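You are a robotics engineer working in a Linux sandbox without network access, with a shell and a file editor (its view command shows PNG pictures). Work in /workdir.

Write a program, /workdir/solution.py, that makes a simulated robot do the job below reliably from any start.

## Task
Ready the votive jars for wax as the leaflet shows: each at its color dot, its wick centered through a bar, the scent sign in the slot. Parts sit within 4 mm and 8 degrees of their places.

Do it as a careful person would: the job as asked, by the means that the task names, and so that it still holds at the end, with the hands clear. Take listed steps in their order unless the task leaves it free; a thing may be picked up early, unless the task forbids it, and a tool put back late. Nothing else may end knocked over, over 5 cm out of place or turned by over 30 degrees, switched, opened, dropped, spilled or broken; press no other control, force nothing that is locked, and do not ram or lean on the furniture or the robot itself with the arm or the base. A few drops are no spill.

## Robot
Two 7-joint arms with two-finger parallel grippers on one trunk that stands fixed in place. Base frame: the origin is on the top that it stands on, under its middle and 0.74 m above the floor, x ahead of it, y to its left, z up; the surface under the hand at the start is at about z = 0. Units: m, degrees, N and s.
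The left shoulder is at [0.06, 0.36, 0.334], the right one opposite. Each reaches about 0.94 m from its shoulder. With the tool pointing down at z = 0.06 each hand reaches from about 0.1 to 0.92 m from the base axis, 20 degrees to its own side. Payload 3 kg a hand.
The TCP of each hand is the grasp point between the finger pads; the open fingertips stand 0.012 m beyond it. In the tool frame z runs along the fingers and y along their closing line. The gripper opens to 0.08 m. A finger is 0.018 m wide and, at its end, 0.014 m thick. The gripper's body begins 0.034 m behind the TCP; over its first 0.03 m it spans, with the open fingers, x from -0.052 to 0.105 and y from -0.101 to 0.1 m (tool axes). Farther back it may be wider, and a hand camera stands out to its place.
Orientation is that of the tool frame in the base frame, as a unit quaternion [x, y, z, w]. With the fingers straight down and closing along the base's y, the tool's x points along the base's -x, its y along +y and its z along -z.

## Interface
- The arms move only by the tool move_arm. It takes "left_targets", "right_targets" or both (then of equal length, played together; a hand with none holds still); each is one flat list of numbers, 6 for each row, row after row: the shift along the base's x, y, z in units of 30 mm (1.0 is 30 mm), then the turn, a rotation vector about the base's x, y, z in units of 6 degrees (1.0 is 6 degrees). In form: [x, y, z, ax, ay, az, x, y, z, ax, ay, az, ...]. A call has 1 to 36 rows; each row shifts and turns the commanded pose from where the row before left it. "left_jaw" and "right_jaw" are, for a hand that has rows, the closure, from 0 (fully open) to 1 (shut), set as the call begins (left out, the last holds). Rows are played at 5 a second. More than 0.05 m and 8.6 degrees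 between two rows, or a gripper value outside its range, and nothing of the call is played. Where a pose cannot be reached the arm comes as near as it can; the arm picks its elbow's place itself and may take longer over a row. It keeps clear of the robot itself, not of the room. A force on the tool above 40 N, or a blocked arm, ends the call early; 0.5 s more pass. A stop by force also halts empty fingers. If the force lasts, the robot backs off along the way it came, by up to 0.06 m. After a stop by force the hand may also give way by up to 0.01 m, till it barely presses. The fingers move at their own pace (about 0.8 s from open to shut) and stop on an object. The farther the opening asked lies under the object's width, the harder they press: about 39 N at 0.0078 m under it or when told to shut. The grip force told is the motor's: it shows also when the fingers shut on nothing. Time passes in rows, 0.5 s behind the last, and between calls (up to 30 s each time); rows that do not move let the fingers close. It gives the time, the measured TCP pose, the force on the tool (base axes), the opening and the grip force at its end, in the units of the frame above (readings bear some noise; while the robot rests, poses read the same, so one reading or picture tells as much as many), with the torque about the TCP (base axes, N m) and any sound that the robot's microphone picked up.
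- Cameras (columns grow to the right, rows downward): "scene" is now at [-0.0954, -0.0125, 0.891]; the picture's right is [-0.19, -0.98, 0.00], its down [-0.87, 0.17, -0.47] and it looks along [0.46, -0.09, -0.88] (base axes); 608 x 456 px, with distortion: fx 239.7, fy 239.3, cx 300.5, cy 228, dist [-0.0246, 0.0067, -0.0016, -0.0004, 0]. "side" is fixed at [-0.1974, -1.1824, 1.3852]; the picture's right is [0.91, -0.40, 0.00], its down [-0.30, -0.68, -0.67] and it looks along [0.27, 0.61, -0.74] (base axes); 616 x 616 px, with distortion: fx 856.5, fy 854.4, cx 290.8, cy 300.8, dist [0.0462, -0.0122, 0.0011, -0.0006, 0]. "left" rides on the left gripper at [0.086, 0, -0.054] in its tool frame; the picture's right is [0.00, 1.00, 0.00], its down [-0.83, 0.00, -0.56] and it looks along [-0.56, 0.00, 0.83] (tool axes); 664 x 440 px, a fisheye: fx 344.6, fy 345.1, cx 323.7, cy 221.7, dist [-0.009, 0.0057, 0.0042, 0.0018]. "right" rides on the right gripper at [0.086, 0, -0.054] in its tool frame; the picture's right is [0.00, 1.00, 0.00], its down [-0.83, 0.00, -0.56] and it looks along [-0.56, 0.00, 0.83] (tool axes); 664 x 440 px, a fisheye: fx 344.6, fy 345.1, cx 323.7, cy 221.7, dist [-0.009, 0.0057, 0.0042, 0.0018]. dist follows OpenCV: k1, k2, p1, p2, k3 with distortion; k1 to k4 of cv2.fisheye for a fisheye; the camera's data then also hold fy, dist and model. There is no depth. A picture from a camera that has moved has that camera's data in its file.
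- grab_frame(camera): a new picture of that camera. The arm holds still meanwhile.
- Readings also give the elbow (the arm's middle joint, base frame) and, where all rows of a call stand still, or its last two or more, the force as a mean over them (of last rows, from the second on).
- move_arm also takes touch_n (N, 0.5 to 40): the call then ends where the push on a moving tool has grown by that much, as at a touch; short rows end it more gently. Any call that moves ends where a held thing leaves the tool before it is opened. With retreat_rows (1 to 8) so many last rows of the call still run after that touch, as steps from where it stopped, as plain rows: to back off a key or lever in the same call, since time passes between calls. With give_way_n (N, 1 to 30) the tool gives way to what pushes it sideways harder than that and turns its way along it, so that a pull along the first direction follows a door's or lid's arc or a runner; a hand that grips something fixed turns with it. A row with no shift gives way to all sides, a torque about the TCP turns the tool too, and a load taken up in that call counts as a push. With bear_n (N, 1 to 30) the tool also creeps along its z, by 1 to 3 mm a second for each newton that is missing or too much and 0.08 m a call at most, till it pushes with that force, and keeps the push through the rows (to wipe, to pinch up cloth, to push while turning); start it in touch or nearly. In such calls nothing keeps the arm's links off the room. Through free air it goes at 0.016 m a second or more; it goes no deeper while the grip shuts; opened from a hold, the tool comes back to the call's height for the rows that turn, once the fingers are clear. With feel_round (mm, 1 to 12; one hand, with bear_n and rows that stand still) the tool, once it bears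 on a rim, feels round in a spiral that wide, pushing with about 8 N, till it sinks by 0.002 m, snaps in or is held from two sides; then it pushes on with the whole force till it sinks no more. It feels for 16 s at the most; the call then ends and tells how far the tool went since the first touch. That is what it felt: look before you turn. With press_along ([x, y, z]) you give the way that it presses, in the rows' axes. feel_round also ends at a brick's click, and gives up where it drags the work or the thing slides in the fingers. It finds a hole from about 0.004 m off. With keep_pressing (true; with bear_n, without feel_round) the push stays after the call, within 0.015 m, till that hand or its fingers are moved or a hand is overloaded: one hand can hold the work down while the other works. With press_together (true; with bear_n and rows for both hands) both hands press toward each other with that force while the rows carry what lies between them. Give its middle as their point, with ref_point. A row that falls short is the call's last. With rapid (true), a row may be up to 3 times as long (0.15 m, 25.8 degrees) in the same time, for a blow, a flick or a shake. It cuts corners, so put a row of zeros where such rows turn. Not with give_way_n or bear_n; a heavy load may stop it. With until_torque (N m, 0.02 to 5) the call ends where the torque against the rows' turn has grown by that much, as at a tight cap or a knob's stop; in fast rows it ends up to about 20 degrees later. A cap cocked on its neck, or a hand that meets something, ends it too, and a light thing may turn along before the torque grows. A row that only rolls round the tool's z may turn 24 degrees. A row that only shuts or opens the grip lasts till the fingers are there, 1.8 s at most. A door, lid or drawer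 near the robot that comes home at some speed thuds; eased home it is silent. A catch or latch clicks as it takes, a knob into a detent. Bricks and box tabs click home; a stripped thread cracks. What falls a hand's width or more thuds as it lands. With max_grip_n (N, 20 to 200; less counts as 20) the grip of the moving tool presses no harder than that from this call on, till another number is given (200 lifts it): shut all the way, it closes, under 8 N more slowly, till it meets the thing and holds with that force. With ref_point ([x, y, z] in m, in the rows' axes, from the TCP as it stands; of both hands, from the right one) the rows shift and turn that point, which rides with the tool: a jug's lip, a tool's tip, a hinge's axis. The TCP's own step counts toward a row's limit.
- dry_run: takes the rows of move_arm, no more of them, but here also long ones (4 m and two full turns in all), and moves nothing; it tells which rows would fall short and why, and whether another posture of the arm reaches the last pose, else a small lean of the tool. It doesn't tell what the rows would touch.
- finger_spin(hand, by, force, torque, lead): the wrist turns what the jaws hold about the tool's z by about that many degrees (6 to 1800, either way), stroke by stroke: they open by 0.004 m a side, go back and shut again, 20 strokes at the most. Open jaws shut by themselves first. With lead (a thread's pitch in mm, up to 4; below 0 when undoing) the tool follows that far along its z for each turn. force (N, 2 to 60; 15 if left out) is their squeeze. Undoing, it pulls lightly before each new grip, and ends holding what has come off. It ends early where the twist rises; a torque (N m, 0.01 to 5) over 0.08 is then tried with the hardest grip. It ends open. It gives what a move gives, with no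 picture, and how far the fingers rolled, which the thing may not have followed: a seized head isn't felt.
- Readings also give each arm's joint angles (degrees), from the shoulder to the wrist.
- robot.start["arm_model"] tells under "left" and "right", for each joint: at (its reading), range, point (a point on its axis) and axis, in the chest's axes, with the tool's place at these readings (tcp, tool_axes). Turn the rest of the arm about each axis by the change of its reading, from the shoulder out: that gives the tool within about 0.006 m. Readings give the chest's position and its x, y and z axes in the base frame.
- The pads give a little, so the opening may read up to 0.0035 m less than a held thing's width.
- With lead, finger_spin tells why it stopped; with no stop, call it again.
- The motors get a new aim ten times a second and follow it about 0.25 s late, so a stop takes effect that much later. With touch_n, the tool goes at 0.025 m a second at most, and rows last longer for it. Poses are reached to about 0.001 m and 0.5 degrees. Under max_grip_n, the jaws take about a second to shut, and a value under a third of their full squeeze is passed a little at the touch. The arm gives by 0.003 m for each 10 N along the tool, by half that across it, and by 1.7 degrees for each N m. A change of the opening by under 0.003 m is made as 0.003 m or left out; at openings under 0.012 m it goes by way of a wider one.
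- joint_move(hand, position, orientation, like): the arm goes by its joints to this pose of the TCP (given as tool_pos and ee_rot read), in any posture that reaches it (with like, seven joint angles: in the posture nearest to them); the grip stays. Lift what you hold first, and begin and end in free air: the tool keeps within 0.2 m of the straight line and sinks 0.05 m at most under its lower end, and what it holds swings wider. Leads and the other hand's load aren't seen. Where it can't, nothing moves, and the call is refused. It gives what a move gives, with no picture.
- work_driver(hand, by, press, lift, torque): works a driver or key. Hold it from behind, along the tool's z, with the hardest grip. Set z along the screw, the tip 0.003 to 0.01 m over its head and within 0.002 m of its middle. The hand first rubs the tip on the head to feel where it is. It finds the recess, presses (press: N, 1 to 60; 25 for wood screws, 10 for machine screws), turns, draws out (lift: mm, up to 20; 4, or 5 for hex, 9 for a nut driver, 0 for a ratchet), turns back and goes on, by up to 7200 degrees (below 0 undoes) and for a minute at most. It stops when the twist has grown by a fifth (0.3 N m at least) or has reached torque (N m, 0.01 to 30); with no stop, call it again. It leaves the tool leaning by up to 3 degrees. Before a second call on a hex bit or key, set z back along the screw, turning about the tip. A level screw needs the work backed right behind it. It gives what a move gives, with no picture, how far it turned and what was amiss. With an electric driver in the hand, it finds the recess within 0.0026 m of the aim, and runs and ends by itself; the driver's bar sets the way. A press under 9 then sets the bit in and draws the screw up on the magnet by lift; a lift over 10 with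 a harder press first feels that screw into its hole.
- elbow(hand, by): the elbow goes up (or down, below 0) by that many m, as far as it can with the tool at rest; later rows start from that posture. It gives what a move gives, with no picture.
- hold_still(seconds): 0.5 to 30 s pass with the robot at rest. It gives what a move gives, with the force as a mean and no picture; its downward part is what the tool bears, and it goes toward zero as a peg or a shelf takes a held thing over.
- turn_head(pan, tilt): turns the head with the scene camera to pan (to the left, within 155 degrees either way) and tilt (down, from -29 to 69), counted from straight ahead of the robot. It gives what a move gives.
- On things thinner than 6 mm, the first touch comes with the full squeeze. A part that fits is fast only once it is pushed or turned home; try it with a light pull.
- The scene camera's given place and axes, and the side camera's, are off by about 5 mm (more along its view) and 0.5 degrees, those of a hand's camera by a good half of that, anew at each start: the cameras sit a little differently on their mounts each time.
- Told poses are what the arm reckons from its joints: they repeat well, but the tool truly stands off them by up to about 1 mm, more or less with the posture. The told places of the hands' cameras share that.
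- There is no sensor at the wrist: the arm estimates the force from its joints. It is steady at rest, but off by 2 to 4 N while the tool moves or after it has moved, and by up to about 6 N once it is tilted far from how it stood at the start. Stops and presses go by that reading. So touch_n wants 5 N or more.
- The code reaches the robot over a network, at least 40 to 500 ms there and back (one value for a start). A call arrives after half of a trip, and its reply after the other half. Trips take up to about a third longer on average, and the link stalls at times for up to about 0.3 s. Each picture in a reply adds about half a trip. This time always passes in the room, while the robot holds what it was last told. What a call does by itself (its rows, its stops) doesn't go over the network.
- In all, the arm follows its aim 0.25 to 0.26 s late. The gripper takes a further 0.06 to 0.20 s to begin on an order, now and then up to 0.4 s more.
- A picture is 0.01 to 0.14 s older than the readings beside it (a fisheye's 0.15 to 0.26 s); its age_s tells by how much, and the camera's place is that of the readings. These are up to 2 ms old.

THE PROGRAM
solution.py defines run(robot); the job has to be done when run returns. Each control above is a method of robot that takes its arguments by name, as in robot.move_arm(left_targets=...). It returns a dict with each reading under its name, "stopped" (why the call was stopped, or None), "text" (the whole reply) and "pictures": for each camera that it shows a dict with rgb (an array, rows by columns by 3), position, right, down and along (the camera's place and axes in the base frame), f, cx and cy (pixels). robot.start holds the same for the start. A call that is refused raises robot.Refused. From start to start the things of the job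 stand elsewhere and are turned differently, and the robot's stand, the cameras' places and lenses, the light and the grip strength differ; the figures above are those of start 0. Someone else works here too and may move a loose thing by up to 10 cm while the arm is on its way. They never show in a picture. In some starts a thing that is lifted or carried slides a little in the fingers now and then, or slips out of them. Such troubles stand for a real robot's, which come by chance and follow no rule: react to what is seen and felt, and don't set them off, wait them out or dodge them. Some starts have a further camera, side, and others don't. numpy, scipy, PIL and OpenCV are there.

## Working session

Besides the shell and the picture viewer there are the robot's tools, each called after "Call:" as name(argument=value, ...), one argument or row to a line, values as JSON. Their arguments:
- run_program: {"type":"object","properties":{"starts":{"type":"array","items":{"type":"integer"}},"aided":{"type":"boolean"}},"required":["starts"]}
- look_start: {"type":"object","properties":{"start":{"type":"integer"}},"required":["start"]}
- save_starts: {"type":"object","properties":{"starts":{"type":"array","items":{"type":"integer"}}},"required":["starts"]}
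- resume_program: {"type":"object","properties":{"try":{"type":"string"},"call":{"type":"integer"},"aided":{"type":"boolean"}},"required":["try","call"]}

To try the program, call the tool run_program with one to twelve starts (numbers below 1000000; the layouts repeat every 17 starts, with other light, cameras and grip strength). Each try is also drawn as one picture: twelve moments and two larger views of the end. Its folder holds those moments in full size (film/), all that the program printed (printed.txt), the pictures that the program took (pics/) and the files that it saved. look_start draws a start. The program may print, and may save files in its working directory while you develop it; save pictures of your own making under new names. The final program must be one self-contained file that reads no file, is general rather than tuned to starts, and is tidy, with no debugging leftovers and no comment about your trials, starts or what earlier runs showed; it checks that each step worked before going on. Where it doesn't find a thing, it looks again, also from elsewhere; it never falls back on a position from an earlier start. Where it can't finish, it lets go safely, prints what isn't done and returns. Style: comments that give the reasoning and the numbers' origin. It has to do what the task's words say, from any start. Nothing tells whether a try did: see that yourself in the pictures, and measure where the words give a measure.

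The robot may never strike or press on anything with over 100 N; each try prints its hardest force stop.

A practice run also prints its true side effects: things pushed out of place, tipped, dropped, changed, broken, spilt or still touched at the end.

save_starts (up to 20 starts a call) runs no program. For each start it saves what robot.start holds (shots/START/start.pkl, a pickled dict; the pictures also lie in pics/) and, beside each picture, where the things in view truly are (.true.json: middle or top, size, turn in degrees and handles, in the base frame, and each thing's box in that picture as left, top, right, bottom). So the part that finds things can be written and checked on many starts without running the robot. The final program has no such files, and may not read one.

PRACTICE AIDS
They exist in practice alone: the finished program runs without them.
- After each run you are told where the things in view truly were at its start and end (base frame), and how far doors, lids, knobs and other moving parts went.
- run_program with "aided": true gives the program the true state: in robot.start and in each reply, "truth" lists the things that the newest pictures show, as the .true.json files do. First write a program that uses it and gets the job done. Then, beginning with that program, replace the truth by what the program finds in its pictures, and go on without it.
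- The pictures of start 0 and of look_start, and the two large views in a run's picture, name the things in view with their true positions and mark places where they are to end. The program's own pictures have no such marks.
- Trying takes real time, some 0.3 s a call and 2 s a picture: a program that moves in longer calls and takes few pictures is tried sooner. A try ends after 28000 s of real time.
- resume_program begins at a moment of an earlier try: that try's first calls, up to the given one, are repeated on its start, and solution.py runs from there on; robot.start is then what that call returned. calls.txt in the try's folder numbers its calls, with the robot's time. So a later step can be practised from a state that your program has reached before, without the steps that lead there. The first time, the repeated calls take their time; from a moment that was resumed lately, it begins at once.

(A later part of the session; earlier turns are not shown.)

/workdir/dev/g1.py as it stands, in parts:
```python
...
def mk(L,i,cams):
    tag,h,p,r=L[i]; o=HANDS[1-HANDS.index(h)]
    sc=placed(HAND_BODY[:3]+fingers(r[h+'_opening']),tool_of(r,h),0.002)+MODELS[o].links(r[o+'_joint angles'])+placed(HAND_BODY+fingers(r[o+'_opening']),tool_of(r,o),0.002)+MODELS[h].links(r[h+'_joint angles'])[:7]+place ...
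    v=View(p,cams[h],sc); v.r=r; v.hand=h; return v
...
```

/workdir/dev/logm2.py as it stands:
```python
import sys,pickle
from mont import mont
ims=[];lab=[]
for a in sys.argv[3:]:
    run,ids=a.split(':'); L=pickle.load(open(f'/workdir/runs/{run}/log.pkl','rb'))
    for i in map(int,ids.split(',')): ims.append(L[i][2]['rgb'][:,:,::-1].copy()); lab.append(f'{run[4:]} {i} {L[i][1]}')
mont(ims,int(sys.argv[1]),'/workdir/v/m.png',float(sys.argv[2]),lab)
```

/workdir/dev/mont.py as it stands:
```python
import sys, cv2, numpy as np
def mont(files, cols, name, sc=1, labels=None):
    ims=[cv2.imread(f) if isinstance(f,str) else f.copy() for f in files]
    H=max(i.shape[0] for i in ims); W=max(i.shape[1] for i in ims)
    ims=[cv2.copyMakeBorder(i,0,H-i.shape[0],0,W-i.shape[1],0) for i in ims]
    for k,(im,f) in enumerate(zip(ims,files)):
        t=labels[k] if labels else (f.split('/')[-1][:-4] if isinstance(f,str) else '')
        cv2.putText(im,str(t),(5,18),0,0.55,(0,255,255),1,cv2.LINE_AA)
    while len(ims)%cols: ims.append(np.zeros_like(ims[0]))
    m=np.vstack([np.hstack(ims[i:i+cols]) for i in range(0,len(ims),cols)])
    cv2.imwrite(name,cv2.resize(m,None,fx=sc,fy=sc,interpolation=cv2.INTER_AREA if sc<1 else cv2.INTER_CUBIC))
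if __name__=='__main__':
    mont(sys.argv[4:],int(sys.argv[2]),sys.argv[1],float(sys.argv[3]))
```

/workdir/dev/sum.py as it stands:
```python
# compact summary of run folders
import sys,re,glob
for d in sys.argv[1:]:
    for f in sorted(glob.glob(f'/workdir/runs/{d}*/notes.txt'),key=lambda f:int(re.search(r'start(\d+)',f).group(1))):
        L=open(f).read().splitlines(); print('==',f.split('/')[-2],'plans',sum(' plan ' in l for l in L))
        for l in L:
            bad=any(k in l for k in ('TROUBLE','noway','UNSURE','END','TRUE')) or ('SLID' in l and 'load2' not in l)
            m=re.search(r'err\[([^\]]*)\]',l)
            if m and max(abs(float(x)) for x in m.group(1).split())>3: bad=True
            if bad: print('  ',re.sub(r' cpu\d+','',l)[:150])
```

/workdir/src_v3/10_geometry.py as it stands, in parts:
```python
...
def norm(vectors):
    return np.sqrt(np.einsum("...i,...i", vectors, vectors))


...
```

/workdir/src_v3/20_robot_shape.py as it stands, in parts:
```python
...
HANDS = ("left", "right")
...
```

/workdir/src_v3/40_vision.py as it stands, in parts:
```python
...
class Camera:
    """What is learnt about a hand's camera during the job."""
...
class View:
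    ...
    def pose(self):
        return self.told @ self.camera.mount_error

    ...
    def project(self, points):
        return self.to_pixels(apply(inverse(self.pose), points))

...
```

Call:
run_program(
  starts=[6,9,11,12,13,14,15,16],
  aided=true,
)

```text
start 6: the program ran to its end; ended at 1149 s after 911 calls; force stops 0; side effects: none; picture: runs/017_start6/film.png
truly, at the start (base frame, m): amber votive jar middle [0.363, 0.299, 0.031], turned 146.0 degrees; tabbed wick middle [0.256, -0.092, 0.045], turned -107.0 degrees; wick bar middle [0.335, -0.117, 0.007], turned -1.0 degrees; green votive jar middle [0.533, 0.392, 0.031], turned 81.0 degrees; tabbed wick middle [0.179, -0.175, 0.045], turned -54.0 degrees; wick bar middle [0.356, -0.174, 0.007], turned 146.0 degrees; blue votive jar middle [0.363, 0.402, 0.031], turned 100.0 degrees; tabbed wick middle [0.311, -0.278, 0.045], turned -62.0 degrees; wick bar middle [0.419, -0.268, 0.007], turned 79.0 degrees; scent sign middle [0.462, -0.134, 0.038], turned -83.0 degrees; leaflet middle [0.612, 0.113, 0.133], turned -87.0 degrees; sign block middle [0.462, -0.134, 0.013], turned -83.0 degrees; scent oil tin middle [0.699, -0.42, 0.055], turned 0.0 degrees; soy wax box middle [0.689, 0.58, 0.07], turned -84.0 degrees
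truly, at the end (base frame, m): amber votive jar middle [0.348, 0.18, 0.041], turned 164.0 degrees; tabbed wick middle [0.348, 0.179, 0.063], turned -97.0 degrees; wick bar middle [0.335, -0.117, 0.007], turned -1.0 degrees; green votive jar middle [0.349, 0.081, 0.041], turned 39.0 degrees; tabbed wick middle [0.16, 0.119, 0.045], turned -83.0 degrees; wick bar middle [0.356, -0.174, 0.007], turned 146.0 degrees; blue votive jar middle [0.35, -0.02, 0.041], turned -39.0 degrees; tabbed wick middle [0.167, -0.112, 0.045], turned -78.0 degrees; wick bar middle [0.419, -0.268, 0.007], turned 79.0 degrees; scent sign middle [0.462, -0.134, 0.038], turned -83.0 degrees

start 9: the program ran to its end; ended at 668 s after 468 calls; force stops 0; side effects: none; picture: runs/017_start9/film.png
truly, at the start (base frame, m): amber votive jar middle [0.203, 0.074, 0.031], turned 65.0 degrees; tabbed wick middle [0.302, -0.242, 0.045], turned -119.0 degrees; wick bar middle [0.249, -0.139, 0.007], turned -110.0 degrees; green votive jar middle [0.347, 0.21, 0.031], turned 129.0 degrees; tabbed wick middle [0.37, -0.226, 0.045], turned -59.0 degrees; wick bar middle [0.322, -0.342, 0.007], turned -36.0 degrees; blue votive jar middle [0.058, 0.194, 0.031], turned 140.0 degrees; tabbed wick middle [0.231, -0.273, 0.045], turned -110.0 degrees; wick bar middle [0.435, -0.427, 0.007], turned 14.0 degrees; scent sign middle [0.53, -0.246, 0.038], turned -65.0 degrees; leaflet middle [0.62, 0.035, 0.133], turned -88.0 degrees; sign block middle [0.53, -0.246, 0.013], turned -65.0 degrees; scent oil tin middle [0.699, -0.52, 0.055], turned 0.0 degrees
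truly, at the end (base frame, m): amber votive jar middle [0.35, 0.08, 0.041], turned 65.0 degrees; tabbed wick middle [0.35, 0.081, 0.063], turned -37.0 degrees; wick bar middle [0.349, -0.02, 0.075], turned 0.0 degrees; green votive jar middle [0.35, -0.02, 0.041], turned 129.0 degrees; tabbed wick middle [0.351, -0.119, 0.063], turned -58.0 degrees; wick bar middle [0.35, -0.12, 0.075], turned 0.0 degrees; blue votive jar middle [0.35, -0.12, 0.041], turned 92.0 degrees; tabbed wick middle [0.351, -0.02, 0.063], turned -112.0 degrees; wick bar middle [0.35, 0.08, 0.075], turned 0.0 degrees; scent sign middle [0.408, -0.019, 0.04], turned 90.0 degrees

start 11: the program ran to its end; ended at 641 s after 416 calls; force stops 0; side effects: none; picture: runs/017_start11/film.png
truly, at the start (base frame, m): amber votive jar middle [0.257, 0.135, 0.031], turned -116.0 degrees; tabbed wick middle [0.24, -0.262, 0.045], turned -62.0 degrees; wick bar middle [0.174, -0.183, 0.007], turned 20.0 degrees; green votive jar middle [0.296, 0.305, 0.031], turned 88.0 degrees; tabbed wick middle [0.308, -0.407, 0.045], turned -104.0 degrees; wick bar middle [0.334, -0.326, 0.007], turned 143.0 degrees; blue votive jar middle [0.096, 0.208, 0.031], turned 112.0 degrees; tabbed wick middle [0.242, -0.341, 0.045], turned -105.0 degrees; wick bar middle [0.261, -0.502, 0.007], turned 154.0 degrees; scent sign middle [0.44, -0.376, 0.038], turned -100.0 degrees; leaflet middle [0.548, -0.042, 0.133], turned -72.0 degrees; sign block middle [0.44, -0.376, 0.013], turned -100.0 degrees; scent oil tin middle [0.649, -0.57, 0.055], turned 0.0 degrees
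truly, at the end (base frame, m): amber votive jar middle [0.299, 0.031, 0.041], turned -116.0 degrees; tabbed wick middle [0.3, -0.07, 0.063], turned -81.0 degrees; wick bar middle [0.3, 0.029, 0.075], turned 0.0 degrees; green votive jar middle [0.299, -0.07, 0.041], turned 65.0 degrees; tabbed wick middle [0.3, 0.031, 0.063], turned -134.0 degrees; wick bar middle [0.3, -0.17, 0.075], turned 180.0 degrees; blue votive jar middle [0.299, -0.17, 0.041], turned 123.0 degrees; tabbed wick middle [0.3, -0.169, 0.063], turned -112.0 degrees; wick bar middle [0.299, -0.07, 0.075], turned -180.0 degrees; scent sign middle [0.357, -0.069, 0.04], turned -90.0 degrees

start 12: the program ran to its end; ended at 664 s after 446 calls; force stops 0; side effects: none; picture: runs/017_start12/film.png
truly, at the start (base frame, m): amber votive jar middle [0.285, 0.526, 0.031], turned 2.0 degrees; tabbed wick middle [0.22, 0.068, 0.045], turned -110.0 degrees; wick bar middle [0.332, 0.069, 0.007], turned 5.0 degrees; green votive jar middle [0.375, 0.553, 0.031], turned 69.0 degrees; tabbed wick middle [0.142, 0.057, 0.045], turned -91.0 degrees; wick bar middle [0.351, -0.026, 0.007], turned -24.0 degrees; blue votive jar middle [0.165, 0.523, 0.031], turned 14.0 degrees; tabbed wick middle [0.157, -0.056, 0.045], turned -56.0 degrees; wick bar middle [0.455, -0.061, 0.007], turned 156.0 degrees; scent sign middle [0.54, 0.018, 0.038], turned -105.0 degrees; sign block middle [0.54, 0.018, 0.013], turned -105.0 degrees; leaflet middle [0.588, 0.308, 0.133], turned -82.0 degrees; scent oil tin middle [0.699, -0.22, 0.055], turned 0.0 degrees
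truly, at the end (base frame, m): amber votive jar middle [0.349, 0.379, 0.041], turned 3.0 degrees; tabbed wick middle [0.35, 0.281, 0.063], turned -84.0 degrees; wick bar middle [0.35, 0.281, 0.075], turned 180.0 degrees; green votive jar middle [0.349, 0.28, 0.041], turned 69.0 degrees; tabbed wick middle [0.349, 0.379, 0.063], turned -67.0 degrees; wick bar middle [0.35, 0.38, 0.075], turned 0.0 degrees; blue votive jar middle [0.35, 0.18, 0.041], turned -48.0 degrees; tabbed wick middle [0.349, 0.181, 0.063], turned -53.0 degrees; wick bar middle [0.349, 0.18, 0.075], turned -180.0 degrees; scent sign middle [0.408, 0.279, 0.04], turned 90.0 degrees

start 13: the program crashed; ended at 525 s after 376 calls; force stops 0; side effects: none; picture: runs/017_start13/film.png
truly, at the start (base frame, m): amber votive jar middle [0.214, 0.151, 0.031], turned -61.0 degrees; tabbed wick middle [0.12, -0.064, 0.045], turned -86.0 degrees; wick bar middle [0.39, -0.198, 0.007], turned 57.0 degrees; green votive jar middle [0.443, 0.223, 0.031], turned -179.0 degrees; tabbed wick middle [0.241, -0.204, 0.045], turned -114.0 degrees; wick bar middle [0.414, -0.315, 0.007], turned 163.0 degrees; blue votive jar middle [0.324, 0.382, 0.031], turned -178.0 degrees; tabbed wick middle [0.271, -0.356, 0.045], turned -79.0 degrees; wick bar middle [0.45, -0.392, 0.007], turned 166.0 degrees; scent sign middle [0.455, -0.194, 0.038], turned -89.0 degrees; leaflet middle [0.608, 0.012, 0.133], turned -96.0 degrees; scent oil tin middle [0.699, -0.47, 0.055], turned 0.0 degrees; sign block middle [0.455, -0.194, 0.013], turned -89.0 degrees; soy wax box middle [0.689, 0.53, 0.07], turned -84.0 degrees
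truly, at the end (base frame, m): amber votive jar middle [0.349, 0.13, 0.041], turned 14.0 degrees; tabbed wick middle [0.35, 0.031, 0.063], turned -93.0 degrees; wick bar middle [0.35, 0.03, 0.075], turned 180.0 degrees; green votive jar middle [0.35, 0.031, 0.041], turned -179.0 degrees; tabbed wick middle [0.35, -0.07, 0.063], turned -119.0 degrees; wick bar middle [0.349, 0.129, 0.075], turned 0.0 degrees; blue votive jar middle [0.349, -0.07, 0.041], turned 168.0 degrees; tabbed wick middle [0.35, 0.13, 0.063], turned -83.0 degrees; wick bar middle [0.349, -0.07, 0.075], turned 179.0 degrees; scent sign middle [0.238, -0.276, 0.003], turned -44.0 degrees
Traceback (most recent call last):
  File "solution.py", line 2272, in run
    try: job.work()
         ~~~~~~~~^^
  File "solution.py", line 2212, in work
    if self.step():
       ~~~~~~~~~^^
  File "solution.py", line 2202, in step
    self.handler.move(self.next_plans())
    ~~~~~~~~~~~~~~~~~^^^^^^^^^^^^^^^^^^^
  File "solution.py", line 1856, in move
    taken = self.take(plan)
  File "solution.py", line 1874, in take
    arm.travel(plan.pick @ shift(z=-HOVER), widest_opening(plan.pick, plan.width, obstacles))
    ~~~~~~~~~~^^^^^^^^^^^^^^^^^^^^^^^^^^^^^^^^^^^^^^^^^^^^^^^^^^^^^^^^^^^^^^^^^^^^^^^^^^^^^^^
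  File "solution.py", line 1341, in travel
    stopped = self.play(rows_between(poses), **options)
  File "solution.py", line 1302, in play
    self.bench.readings = self.bench.robot.move_arm(**{f"{self.hand}_targets": part},
                          ~~~~~~~~~~~~~~~~~~~~~~~~~^^^^^^^^^^^^^^^^^^^^^^^^^^^^^^^^^^
  File "solution.py", line 2243, in g
    r=f(**kw); s.calls+=1
Refused: -0.02499999999999991 is not a number from 0 to 1

start 14: the program ran to its end; ended at 589 s after 424 calls; force stops 0; side effects: none; picture: runs/017_start14/film.png
truly, at the start (base frame, m): amber votive jar middle [0.251, 0.194, 0.031], turned -24.0 degrees; tabbed wick middle [0.126, -0.136, 0.045], turned -101.0 degrees; wick bar middle [0.304, -0.198, 0.007], turned -14.0 degrees; green votive jar middle [0.45, 0.095, 0.031], turned 0.0 degrees; tabbed wick middle [0.322, -0.354, 0.045], turned -91.0 degrees; wick bar middle [0.275, -0.291, 0.007], turned 94.0 degrees; blue votive jar middle [0.091, 0.203, 0.031], turned 16.0 degrees; tabbed wick middle [0.217, -0.365, 0.045], turned -109.0 degrees; wick bar middle [0.4, -0.336, 0.007], turned -127.0 degrees; scent sign middle [0.513, -0.248, 0.038], turned -79.0 degrees; leaflet middle [0.611, 0.064, 0.133], turned -89.0 degrees; scent oil tin middle [0.649, -0.52, 0.055], turned 0.0 degrees; sign block middle [0.513, -0.248, 0.013], turned -79.0 degrees
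truly, at the end (base frame, m): amber votive jar middle [0.299, 0.08, 0.041], turned 36.0 degrees; tabbed wick middle [0.299, -0.02, 0.063], turned -97.0 degrees; wick bar middle [0.299, 0.08, 0.075], turned 0.0 degrees; green votive jar middle [0.299, -0.02, 0.041], turned 0.0 degrees; tabbed wick middle [0.299, -0.12, 0.063], turned -128.0 degrees; wick bar middle [0.298, -0.119, 0.075], turned 0.0 degrees; blue votive jar middle [0.299, -0.12, 0.041], turned 16.0 degrees; tabbed wick middle [0.3, 0.081, 0.063], turned -95.0 degrees; wick bar middle [0.299, -0.021, 0.075], turned -180.0 degrees; scent sign middle [0.357, -0.019, 0.04], turned 90.0 degrees

start 15: the program ran to its end; ended at 539 s after 297 calls; force stops 0; side effects: none; picture: runs/017_start15/film.png
truly, at the start (base frame, m): amber votive jar middle [0.285, 0.231, 0.031], turned 94.0 degrees; tabbed wick middle [0.19, -0.201, 0.045], turned -124.0 degrees; wick bar middle [0.485, -0.119, 0.007], turned -83.0 degrees; green votive jar middle [0.442, 0.226, 0.031], turned 53.0 degrees; tabbed wick middle [0.329, -0.348, 0.045], turned -111.0 degrees; wick bar middle [0.4, -0.331, 0.007], turned -23.0 degrees; blue votive jar middle [0.293, 0.375, 0.031], turned 179.0 degrees; tabbed wick middle [0.298, -0.273, 0.045], turned -116.0 degrees; wick bar middle [0.297, -0.437, 0.007], turned -108.0 degrees; scent sign middle [0.506, -0.304, 0.038], turned -116.0 degrees; sign block middle [0.506, -0.304, 0.013], turned -116.0 degrees; scent oil tin middle [0.699, -0.52, 0.055], turned 0.0 degrees; leaflet middle [0.64, -0.017, 0.133], turned -88.0 degrees; soy wax box middle [0.689, 0.48, 0.07], turned -84.0 degrees
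truly, at the end (base frame, m): amber votive jar middle [0.349, 0.08, 0.041], turned 139.0 degrees; tabbed wick middle [0.349, 0.079, 0.063], turned -128.0 degrees; wick bar middle [0.485, -0.119, 0.007], turned -83.0 degrees; green votive jar middle [0.349, -0.021, 0.041], turned 54.0 degrees; tabbed wick middle [0.349, -0.02, 0.063], turned -127.0 degrees; wick bar middle [0.347, -0.12, 0.075], turned 180.0 degrees; blue votive jar middle [0.348, -0.121, 0.041], turned 164.0 degrees; tabbed wick middle [0.347, -0.12, 0.063], turned -112.0 degrees; wick bar middle [0.348, -0.021, 0.075], turned 180.0 degrees; scent sign middle [0.506, -0.304, 0.038], turned -116.0 degrees

start 16: the program ran to its end; ended at 541 s after 396 calls; force stops 0; side effects: none; picture: runs/017_start16/film.png
truly, at the start (base frame, m): amber votive jar middle [0.231, 0.1, 0.031], turned 168.0 degrees; tabbed wick middle [0.142, -0.209, 0.045], turned -113.0 degrees; wick bar middle [0.457, -0.302, 0.007], turned 37.0 degrees; green votive jar middle [0.324, 0.308, 0.031], turned 121.0 degrees; tabbed wick middle [0.372, -0.321, 0.045], turned -79.0 degrees; wick bar middle [0.396, -0.401, 0.007], turned 24.0 degrees; blue votive jar middle [0.134, 0.193, 0.031], turned -36.0 degrees; tabbed wick middle [0.168, -0.283, 0.045], turned -109.0 degrees; wick bar middle [0.342, -0.494, 0.007], turned 54.0 degrees; scent sign middle [0.554, -0.206, 0.038], turned -107.0 degrees; leaflet middle [0.59, 0.084, 0.133], turned -84.0 degrees; sign block middle [0.554, -0.206, 0.013], turned -107.0 degrees; scent oil tin middle [0.699, -0.57, 0.055], turned 0.0 degrees
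truly, at the end (base frame, m): amber votive jar middle [0.35, 0.03, 0.041], turned 168.0 degrees; tabbed wick middle [0.35, -0.17, 0.063], turned -111.0 degrees; wick bar middle [0.35, 0.03, 0.075], turned 0.0 degrees; green votive jar middle [0.348, -0.07, 0.041], turned 166.0 degrees; tabbed wick middle [0.349, -0.07, 0.063], turned -72.0 degrees; wick bar middle [0.349, -0.07, 0.075], turned 0.0 degrees; blue votive jar middle [0.349, -0.17, 0.041], turned -35.0 degrees; tabbed wick middle [0.35, 0.029, 0.063], turned -112.0 degrees; wick bar middle [0.349, -0.17, 0.075], turned 0.0 degrees; scent sign middle [0.408, -0.071, 0.04], turned -90.0 degrees
```

```bash
cd /workdir; python3 dev/sum.py 017 | cut -c1-130 | awk '/^==/{n=0} n++<22'
```

```text
== 017_start6 plans 19
   [87 p18 131s] TROUBLE the left hand ended 340 mm and 67 degrees off its goal (stopped in row 8 (left hand): the held thing left
   [105 p22 153s] refit green jar err[ 23.1 -108.9 4. ] t0/90 s0.07c0.00n470 GONE
   [121 p26 181s] TRUE slide green [ 1.4 0.1 -1.4] tilt 90 at [0.16 0.159 0.038]
   [133 p28 195s] refit amber jar err[ 52. -29.3 0.5] t0/0 s0.07c-0.00n108 GONE
   [152 p32 219s] refit amber jar err[ 52. -29.3 0.5] t0/0 s0.09c-0.03n474 GONE
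   [191 p40 278s] TROUBLE the left hand ended 339 mm and 0 degrees off its goal (stopped in row 6 (left hand): the held thing left
   [211 p44 305s] refit blue jar err[-25.4 27.9 4. ] t0/90 s0.14c0.05n474 GONE
   [275 p57 400s] TRUE load not in view
   [279 p58 408s] TRUE load not in view
   [301 p62 438s] TRUE load not in view
   [305 p63 443s] TRUE load not in view
   [324 p67 471s] TRUE load not in view
   [328 p68 476s] TRUE load not in view
   [350 p72 517s] TRUE load not in view
   [354 p73 522s] TRUE load not in view
   [362 p74 530s] TRUE load not in view
   [370 p75 536s] TRUE load not in view
   [378 p76 544s] TRUE load not in view
   [386 p77 551s] TRUE load not in view
   [394 p78 558s] TRUE load not in view
   [398 p78 563s] TROUBLE the wick stops 53 mm above its place
== 017_start9 plans 13
   [123 p24 184s] noway the right arm would fall short of the blue jar
   [123 p24 184s] noway the right hand has no free way
   [186 p37 283s] load wick err[1.1 1.5 9.2] t2/0 s1.00c0.72n43 SLID [-0.4 -0.6 1.4 0.3 2.5 0.1] 0.0023
   [190 p38 289s] TRUE slide tabbed [-0.4 1.7 -3.4] tilt 1 at [0.349 0.08 0.115]
   [190 p38 289s] load wick err[ 0.9 2.3 11.8] t2/1 s0.91c0.16n43 [0.8 0. 0.5 0. 1.6 0. ] 0.0024
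   [198 p39 301s] load wick err[ 0.5 2.3 10.8] t1/1 s0.91c0.09n43 [ 0.4 -0.3 0.4 -0. 0.6 -0. ] 0.0024
   [206 p40 314s] load wick err[-0.2 2.5 10. ] t1/1 s0.84c0.10n44 [ 0.3 -0. 0.2 0.1 0.8 0. ] 0.0024
   [214 p41 326s] load wick err[-0.4 3.2 9.7] t1/1 s0.93c0.31n42 [ 0.3 0.1 0.4 -0.3 0.3 -0. ] 0.0024
   [222 p42 339s] load wick err[0.6 3.1 9. ] t1/0 s0.90c0.03n41 [0.2 0.1 0.2 0.2 0.4 0. ] 0.0024
   [230 p43 351s] load wick err[0.3 3.1 9.2] t1/1 s0.88c0.02n41 [ 0. 0. -0. -0.1 0.4 -0. ] 0.0024
   [234 p43 362s] TROUBLE the wick stops 11 mm above its place
   [238 p44 366s] load wick err[-2.1 1.2 8.4] t1/0 s0.97c0.90n40 [ 0.2 -0.1 0.3 0.1 0.4 0. ] 0.0024
   [244 p45 372s] load wick err[-2.6 0.2 7.6] t0/1 s0.88c0.88n40 [ 0.3 0.1 0.3 -0.2 0.5 -0. ] 0.0024
   [250 p46 376s] load wick err[-2.5 0.2 8.2] t0/1 s0.88c0.90n41 [0.2 0. 0.2 0. 0.3 0. ] 0.0024
   [323 p61 483s] TRUE slide wick bar [-0.1 -0.1 -3.3] tilt 5 at [ 0.347 -0.02 0.117]
   [323 p61 483s] load bar err[ 1.5 -0.1 1. ] y0.2 t5/5 s1.00c0.98n46 SLID [ 0.5 -0. 0.6 0.1 -4.8 -0.1] 0.017
   [378 p72 558s] load bar err[1.1 0.4 3.3] y-0.4 t0/0 s0.96c0.96n48 [ 0.6 0. -0.5 0. 0.2 0. ] 0.017
   [466 p86 663s] END []
== 017_start11 plans 13
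   [101 p21 161s] refit green jar err[11.8 97.9 0.4] t0/0 s0.00c0.00n108 GONE
   [118 p25 184s] refit green jar err[11.8 97.9 0.4] t0/0 s0.03c-0.02n446 GONE
   [132 p28 203s] TROUBLE the left hand ended 211 mm and 0 degrees off its goal (stopped in row 4 (left hand): the held thing left
   [150 p32 228s] refit green jar err[ 20.4 -56.6 -0. ] t0/0 s0.05c-0.04n474 GONE
   [178 p37 273s] noway the right arm would fall short of the blue jar
   [220 p46 337s] TRUE slide tabbed [-1.1 0.3 -4.1] tilt 1 at [ 0.299 -0.07 0.125]
   [220 p46 337s] load wick err[0.1 0.6 2.2] t2/1 s0.82c0.47n38 SLID [-1. 0. 2.7 -0. 2.3 -0. ] 0.0023
   [257 p53 397s] refit wick err[ 0.7 -0.6 0. ] t0/0 s0.52c0.36n25 UNSURE
   [314 p66 483s] TRUE slide wick bar [ 0.4 -0.2 -2. ] tilt 0 at [ 0.3 -0.171 0.118]
   [366 p76 569s] TRUE slide wick bar [-1.1 -0.8 -2. ] tilt 4 at [0.298 0.029 0.119]
   [414 p85 636s] END []
== 017_start12 plans 12
   [225 p47 352s] refit bar err[ 40. -31.2 0.3] y-0.1 t0/0 s0.02c0.02n58 GONE
   [242 p51 378s] refit bar err[ 40. -31.2 0.3] y-0.1 t0/0 s0.17c0.00n275 GONE
   [283 p60 447s] TRUE slide wick bar [ 1.5 -0.6 -3.3] tilt 4 at [0.348 0.28 0.118]
   [283 p60 447s] load bar err[0.4 1.2 0.3] y0.4 t4/4 s1.00c0.98n52 SLID [ 0.4 0. 0.3 -0.2 -4.2 0.3] 0.0173
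   [333 p68 510s] TRUE slide scent sign [-0.5 1.2 1.7] tilt 1 at [0.409 0.281 0.063]
   [362 p71 542s] TRUE slide scent sign [0.1 1.4 1.4] tilt 2 at [0.409 0.28 0.065]
   [366 p71 548s] TROUBLE the sign stops 14 mm above its place
   [395 p77 601s] TRUE slide scent sign [ 1.2 -1. -1.4] tilt 3 at [0.409 0.277 0.059]
   [395 p77 601s] load sign err[-0.4 -0.4 2.9] y0.2 t0/3 s0.90c0.68n42 SLID [ 2. -0.1 -0.7 -0. 0.3 0. ] 0.0041
   [422 p80 630s] TRUE slide scent sign [-0.6 1.1 2.1] tilt 1 at [0.409 0.283 0.062]
   [422 p80 630s] load sign err[0.4 0.7 0.5] y-0.1 t0/1 s0.95c0.93n37 SLID [-2.5 0.1 -0.1 -0.2 0.7 0.1] 0.0041
   [444 p84 657s] END []
== 017_start13 plans 11
   [245 p52 349s] load bar err[1.5 0.5 0.3] y-0.3 t0/0 s0.98c0.96n46 SLID [-2.4 -0.4 -0.7 0. -0.1 -0. ] 0.0171
   [249 p53 358s] TRUE slide wick bar [ 0.5 -1.7 -0.5] tilt 0 at [0.347 0.131 0.121]
   [344 p68 466s] TROUBLE the sign stops 15 mm above its place
   [355 p70 487s] refit sign err[22. 24.2 27. ] y-1.0 t0/90 s0.28c-0.13n71 GONE
   [372 p74 513s] refit sign err[22. 24.2 27. ] y-1.0 t0/90 s0.16c-0.02n281 GONE
== 017_start14 plans 13
   [375 p77 524s] load wick err[-0.8 -1.5 1.4] t1/0 s0.95c0.49n40 SLID [ 0.7 0.1 -0.9 0.1 -3.7 0. ] 0.003
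   [422 p87 582s] END []
== 017_start15 plans 9
   [203 p43 360s] TROUBLE the left hand ended 242 mm and 38 degrees off its goal (stopped in row 4 (left hand): the held thing lef
   [221 p47 389s] refit wick err[-2.7 63.7 -0. ] t0/0 s0.08c0.00n228 GONE
   [294 p62 529s] TROUBLE no arm has a way to take the next part
   [294 p62 529s] TROUBLE no arm has a way to take the next part
   [294 p62 529s] TROUBLE no arm has a way to take the next part
   [294 p62 529s] TROUBLE no arm has a way to take the next part
   [294 p62 529s] TROUBLE no arm has a way to take the next part
   [294 p62 529s] TROUBLE no arm has a way to take the next part
   [294 p62 529s] TROUBLE no arm has a way to take the next part
   [294 p62 529s] TROUBLE no arm has a way to take the next part
   [294 p62 529s] TROUBLE no arm has a way to take the next part
   [294 p62 529s] TROUBLE no arm has a way to take the next part
   [294 p62 529s] TROUBLE final no arm has a way to take the next part
   [294 p62 529s] END ['bar on the amber jar', 'sign in the slot']
== 017_start16 plans 12
   [73 p15 111s] refit green jar err[-48. 42.6 0.9] t0/0 s0.08c-0.02n108 GONE
   [92 p19 135s] refit green jar err[-48. 42.6 0.9] t0/0 s0.05c-0.00n474 GONE
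   [142 p29 197s] noway the right arm would fall short of the blue jar
   [237 p49 337s] refit wick err[-0.9 1. -0.4] t0/0 s0.55c-0.00n20 UNSURE
   [394 p79 537s] END []
```

```bash
cd /workdir; sed -E 's/ cpu[0-9]+//' runs/017_start6/notes.txt | grep -v ' tray ' | awk '/ p(5[0-9]|6[0-3]|7[2-4]) /' | cut -c1-170; echo; grep 'found wick\|TROUBLE' runs/017_start6/notes.txt | cut -c1-130
```

```text
[241 p50 354s] refit green jar err[-0.3 1.1 -0.4] t0/180 s0.66c1.00n116 
[244 p51 359s] refit green jar err[-0.4 1.2 0.1] t0/180 s0.68c1.00n97 
[245 p51 362s] held [-0.5 0. -0.5 -0. 0.2 -0. ] 0.0536
[248 p52 364s] load green jar err[-0.8 0.7 0.2] t0/180 s0.69c1.00n99 [ 0.5 0.2 0.2 0.2 -0.1 0.1] 0.0536
[252 p53 369s] load green jar err[0.2 0.5 0.4] t0/180 s0.68c1.00n99 [-0.1 -0. 0. -0.1 0.2 -0. ] 0.0536
[253 p53 370s] down [ 0.5 -0.5 18. ] None [1.5, -1.9, -0.2]
[254 p53 371s] down [-0.5 0.3 14.6] None [1.3, -1.5, 0.0]
[255 p53 374s] down [ 0. 0.4 -1.2] None [0.5, -0.8, 2.3]
[256 p53 375s] down [ 0.2 0.5 -1.3] stopped in row 3 (right hand): the force on the to [1.3, -2.5, 3.1]
[260 p54 379s] refit green jar (no truth) s0.62c1.00n104 
[260 p54 379s] plan blue jar 2.35 left [ 0.4187 0.3  0.0282 -53.6342 -27.6101 16.5612] -> [0.16 0.1599 0. ]
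[267 p55 390s] refit blue jar (no truth) s0.62c0.99n113 
[271 p56 395s] refit blue jar (no truth) s0.54c1.00n85 
[272 p56 398s] held [ 0.3 0. -1. 0. -0.1 -0. ] 0.0536
[275 p57 400s] TRUE load not in view
[275 p57 400s] load blue jar (no truth) s0.53c1.00n83 [-0.3 0.8 0.1 -0. -0. -0. ] 0.0536
[279 p58 408s] TRUE load not in view
[279 p58 408s] load blue jar (no truth) s0.64c0.95n85 [-0.1 0.2 0.4 -0. -0. -0. ] 0.0536
[280 p58 409s] down [0.9 0.3 6.9] None [2.4, -3.3, -1.6]
[281 p58 410s] down [-0.1 0. 3.1] None [2.9, -3.0, -1.6]
[282 p58 412s] down [ 0.2 -0.1 -0.8] None [1.1, -2.1, 5.9]
[283 p58 413s] down [ 0.5 -0.4 -1.1] stopped in row 3 (left hand): the force on the too [-0.3, -2.1, 0.5]
[287 p59 417s] refit blue jar (no truth) s0.68c0.97n111 
[287 p59 417s] plan blue jar 0.49 right [ 0.1597 0.1592 0.0483 44.9999 14.9839 0.0003] -> [ 0.3487 -0.0198 0.01 ]
[294 p60 428s] refit blue jar (no truth) s0.66c1.00n116 
[297 p61 432s] refit blue jar (no truth) s0.65c1.00n97 
[298 p61 436s] held [ 0.9 -0. -1.1 0. 0. -0. ] 0.0536
[301 p62 438s] TRUE load not in view
[301 p62 438s] held? s0.63c1.00n97 1.54 s0.70c1.00n97 1.66
[301 p62 438s] load blue jar (no truth) s0.63c1.00n97 [ 0.3 0.2 0. 0. -0.3 0. ] 0.0536
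[305 p63 443s] TRUE load not in view
[305 p63 443s] load blue jar (no truth) s0.63c1.00n97 [ 0. -0. -0.1 -0. 0.3 -0. ] 0.0536
[306 p63 445s] down [-0.3 0.4 18.3] None [1.2, 0.4, -0.3]
[307 p63 446s] down [ 0.1 -0.1 14.7] None [1.5, 0.0, 0.3]
[308 p63 448s] down [ 0.8 -0.2 -1.3] stopped in row 9 (right hand): the force on the to [1.5, 0.0, 1.6]
[350 p72 517s] TRUE load not in view
[350 p72 517s] held? s0.88c0.90n42 2.08 s0.93c0.89n43 2.18
[350 p72 517s] load wick (no truth) s0.88c0.90n42 [ 0.1 0.7 0.2 0. -0.3 0. ] 0.0029
[354 p73 522s] TRUE load not in view
[354 p73 522s] held? s0.91c0.59n43 1.96 s1.00c0.59n43 2.07
[354 p73 522s] load wick (no truth) s0.91c0.59n43 [ 0.3 0. 0.4 0. -0.2 0. ] 0.0029
[355 p73 524s] down [ 0.7 0.3 60.3] None [2.4, 0.7, 1.2]
[356 p73 525s] down [-0.4 0. 57.1] None [2.8, 1.5, 1.2]
[357 p73 526s] down [-0.1 -0.1 53.1] stopped in row 5 (left hand): the force on the too [1.5, 2.4, 2.2]
[362 p74 530s] TRUE load not in view
[362 p74 530s] held? s0.88c0.62n42 1.95 s0.91c0.64n43 2.05
[362 p74 530s] load wick (no truth) s0.88c0.62n42 [ 0.3 0. 0.2 -0. 0.2 -0. ] 0.0029
[363 p74 531s] down [ 0.7 0.1 60.6] None [0.7, 2.5, -0.2]
[364 p74 532s] down [-0.1 -0.2 56.6] None [0.3, 2.7, 0.5]
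[365 p74 534s] down [ 0.2 -0.5 53.3] stopped in row 5 (left hand): the force on the too [0.0, 2.2, 0.0]

[72 p15 78s cpu43] found wick err[-0.7 -0.4 -0.3] t0/0 s1.00c0.80n270
[72 p15 78s cpu43] found wick err[-0.7 -0.5 0.3] t0/0 s0.98c0.72n213
[72 p15 78s cpu43] found wick err[-1. -0.1 0.6] t0/0 s0.97c0.69n193
[87 p18 131s cpu59] TROUBLE the left hand ended 340 mm and 67 degrees off its goal (stopped in row 8 (left hand): the held thing l
[191 p40 278s cpu81] TROUBLE the left hand ended 339 mm and 0 degrees off its goal (stopped in row 6 (left hand): the held thing l
[398 p78 563s cpu114] TROUBLE the wick stops 53 mm above its place
[423 p83 594s cpu118] TROUBLE the left hand ended 291 mm and 0 degrees off its goal (stopped in row 4 (left hand): the held thing 
[441 p87 618s cpu122] found wick (no truth) s0.92c0.77n204
[501 p96 688s cpu131] TROUBLE the wick stops 53 mm above its place
[573 p107 762s cpu136] TROUBLE the wick stops 53 mm above its place
[645 p118 839s cpu142] TROUBLE the wick stops 54 mm above its place
[671 p123 871s cpu147] TROUBLE the left hand ended 215 mm and 13 degrees off its goal (stopped in row 3 (left hand): the held thin
[691 p127 898s cpu151] found wick (no truth) s0.96c0.90n226
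[753 p136 975s cpu160] TROUBLE the wick stops 53 mm above its place
[825 p147 1052s cpu167] TROUBLE the wick stops 53 mm above its place
[897 p158 1130s cpu174] TROUBLE the wick stops 54 mm above its place
[897 p158 1130s cpu174] TROUBLE final the wick stops 54 mm above its place
```

```bash
cd /workdir/dev; python3 logm2.py 3 0.75 017_start6:55,57,58,59,62,63,72,73,74
```

```text
(no output)
```

View /workdir/v/m.png

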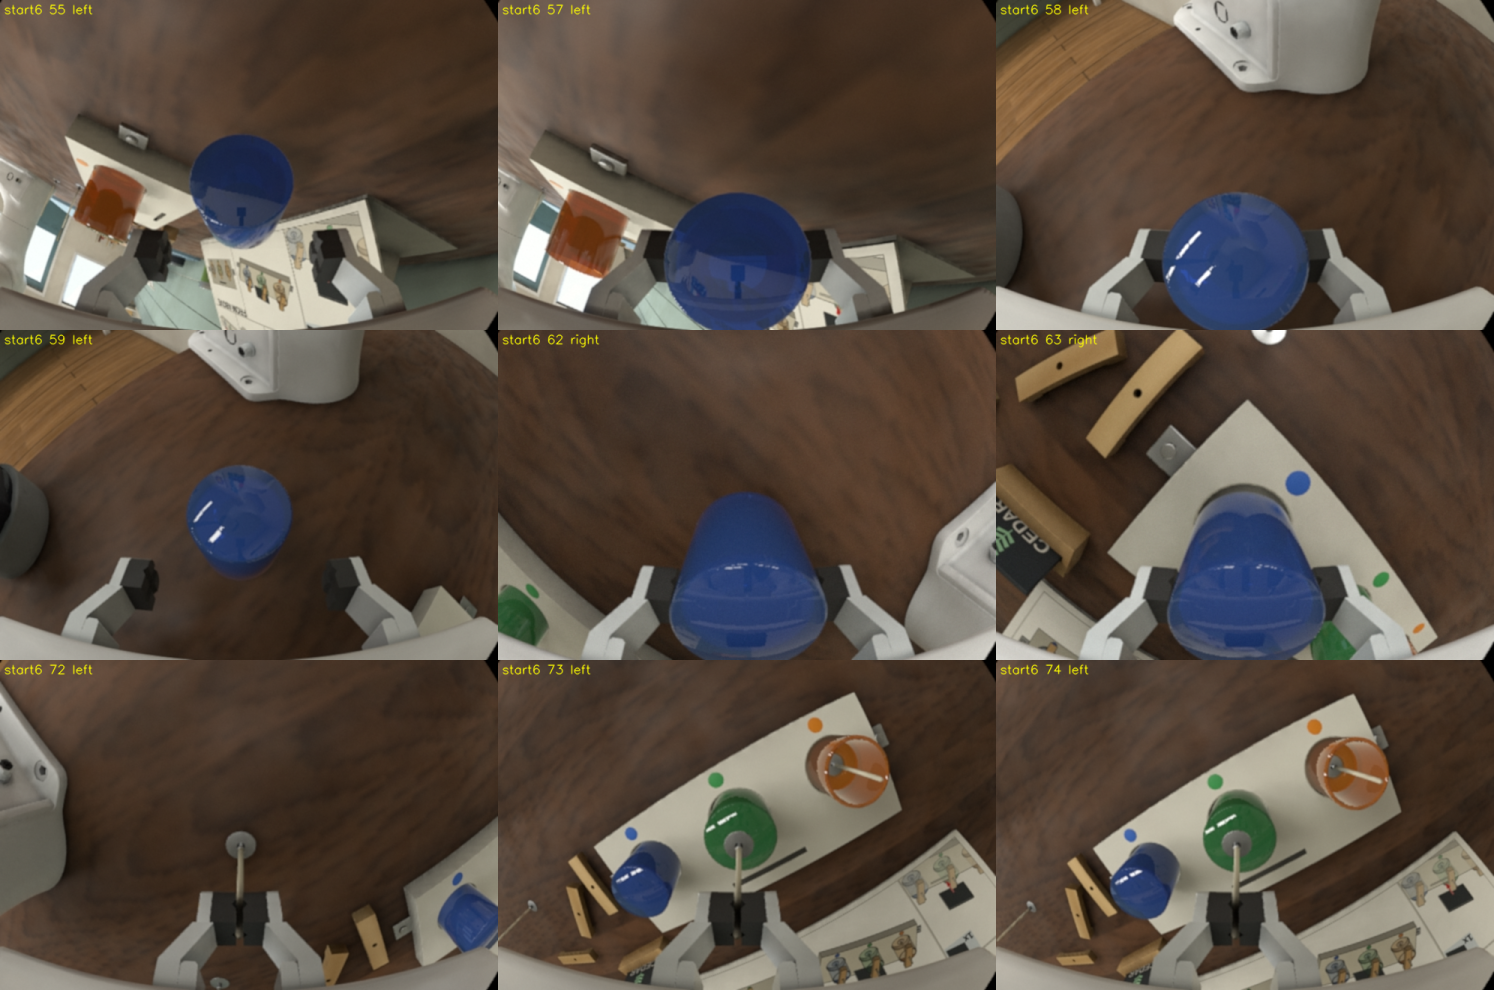

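```bash
cd /workdir/dev; sed -E 's/ cpu[0-9]+//' ../runs/017_start6/notes.txt | grep 'jar' | grep -v ' down ' | awk '/ p(2[2-7]|4[4-9]) /' | cut -c1-130 | head -24; cat > g3.py <<'E'
from g1 import *
ims=[];lab=[]
for run,key,ids in (('017_start6','green',(19,20,21,22,23,24)),('017_start6','blue',(41,42,43,44,55,56)),('015_start20','green',(26,27,28,29)),('017_start6','green',(27,50))):
    L=pickle.load(open(f'/workdir/runs/{run}/log.pkl','rb')); cams={h:Camera() for h in HANDS}; mk(L,0,cams); mk(L,8,cams); c=None
    for i in ids:
        v=mk(L,i,cams); T=[t for t in v.r['truth'] if t['name']==key+' votive jar']; c=T[0]['centre'] if T else c
        p=v.project(np.array(c)); r=int(345*0.055/norm(c-v.pose[:3,3]))
        im=cv2.getRectSubPix(v.picture['rgb'],(2*r,2*r),tuple(map(float,p)))
        ims.append(cv2.resize(np.clip(im[:,:,::-1]*1.5,0,255).astype(np.uint8),(260,260),interpolation=cv2.INTER_CUBIC)); lab.append(f'{i}')
mont(ims,6,'/workdir/v/m.png',1,lab)
E
python3 g3.py
```

```text
[105 p22 153s] refit amber jar err[0. 0.7 0.5] t0/0 s0.80c0.77n439 
[105 p22 153s] refit blue jar err[-0.2 0.2 0.4] t0/0 s0.88c0.83n424 
[105 p22 153s] refit green jar err[ 23.1 -108.9 4. ] t0/90 s0.07c0.00n470 GONE
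[105 p22 153s] found green jar err[-0.6 0.6 0.5] t90/90 s0.85c0.98n268
[105 p22 153s] later green jar [0.4894 0.4616 0.0275] inf
[105 p22 153s] plan green jar 5.31 left [ 0.5037 0.4491 0.0275 -32.8003 28.6464 -17.363 ] -> [0.1381 0.1818 0.027 ]
[110 p23 164s] refit green jar err[-0.4 0.2 0.2] t90/90 s0.85c0.99n40 
[110 p23 164s] refit blue jar err[ 0.4 -0. 0.3] t0/0 s0.93c0.35n46 
[113 p24 168s] refit green jar err[-0.9 1.2 0.2] t90/90 s0.94c0.99n33 
[117 p25 174s] load green jar err[ 0.7 1.1 -1.4] t88/90 s0.88c1.00n32 [-1.4 0.7 -0.5 0.5 -2.2 -0.8] 0.0533
[121 p26 181s] load green jar err[-1.1 1.2 -0.1] t89/90 s0.91c0.92n33 [ 0.4 0.2 0.4 0.1 -0.4 -0.2] 0.0529
[128 p27 189s] refit green jar err[-0.7 0.3 -0.7] t90/90 s0.15c0.37n40 s0.78c0.98n41 
[128 p27 189s] later green jar [0.1503 0.1513 0.0263] 5.84
[128 p27 189s] plan amber jar 0.28 left [ 0.3631 0.2997 0.0505 -15.0868 30.0844 0.192 ] -> [0.3487 0.1802 0.01 ]
[211 p44 305s] refit amber jar err[-0.1 1. 0.9] t0/0 s0.81c0.12n320 
[211 p44 305s] refit blue jar err[-25.4 27.9 4. ] t0/90 s0.14c0.05n474 GONE
[211 p44 305s] found blue jar err[-0.4 0.3 0.7] t89/90 s0.77c0.93n320
[211 p44 305s] later blue jar [0.4276 0.2833 0.0277] 6.41
[211 p44 305s] plan green jar 2.41 right [ 0.1639 0.138 0.0262 135.8529 -30.1195 0.001 ] -> [0.16 0.0999 0. ]
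[216 p45 322s] refit green jar err[-1.1 0.8 -0.3] t90/90 s0.37c1.00n110 
[219 p46 326s] refit green jar err[-1.9 1.2 1.8] t90/90 s0.49c1.00n81 s0.67c1.00n81 
[224 p47 333s] load green jar err[-2.4 1.2 1.8] t90/90 s0.62c0.99n85 [ 1.9 0.4 0.4 -0. -0. -0.1] 0.0531
[228 p48 340s] load green jar err[-0.8 1.2 -0.7] t0/179 s0.65c0.99n85 [ 0.5 -0.2 -0.2 -0. -0. -0.1] 0.0531
[236 p49 350s] refit green jar err[-0.3 0.9 -0.3] t0/180 s0.58c0.97n109 
```

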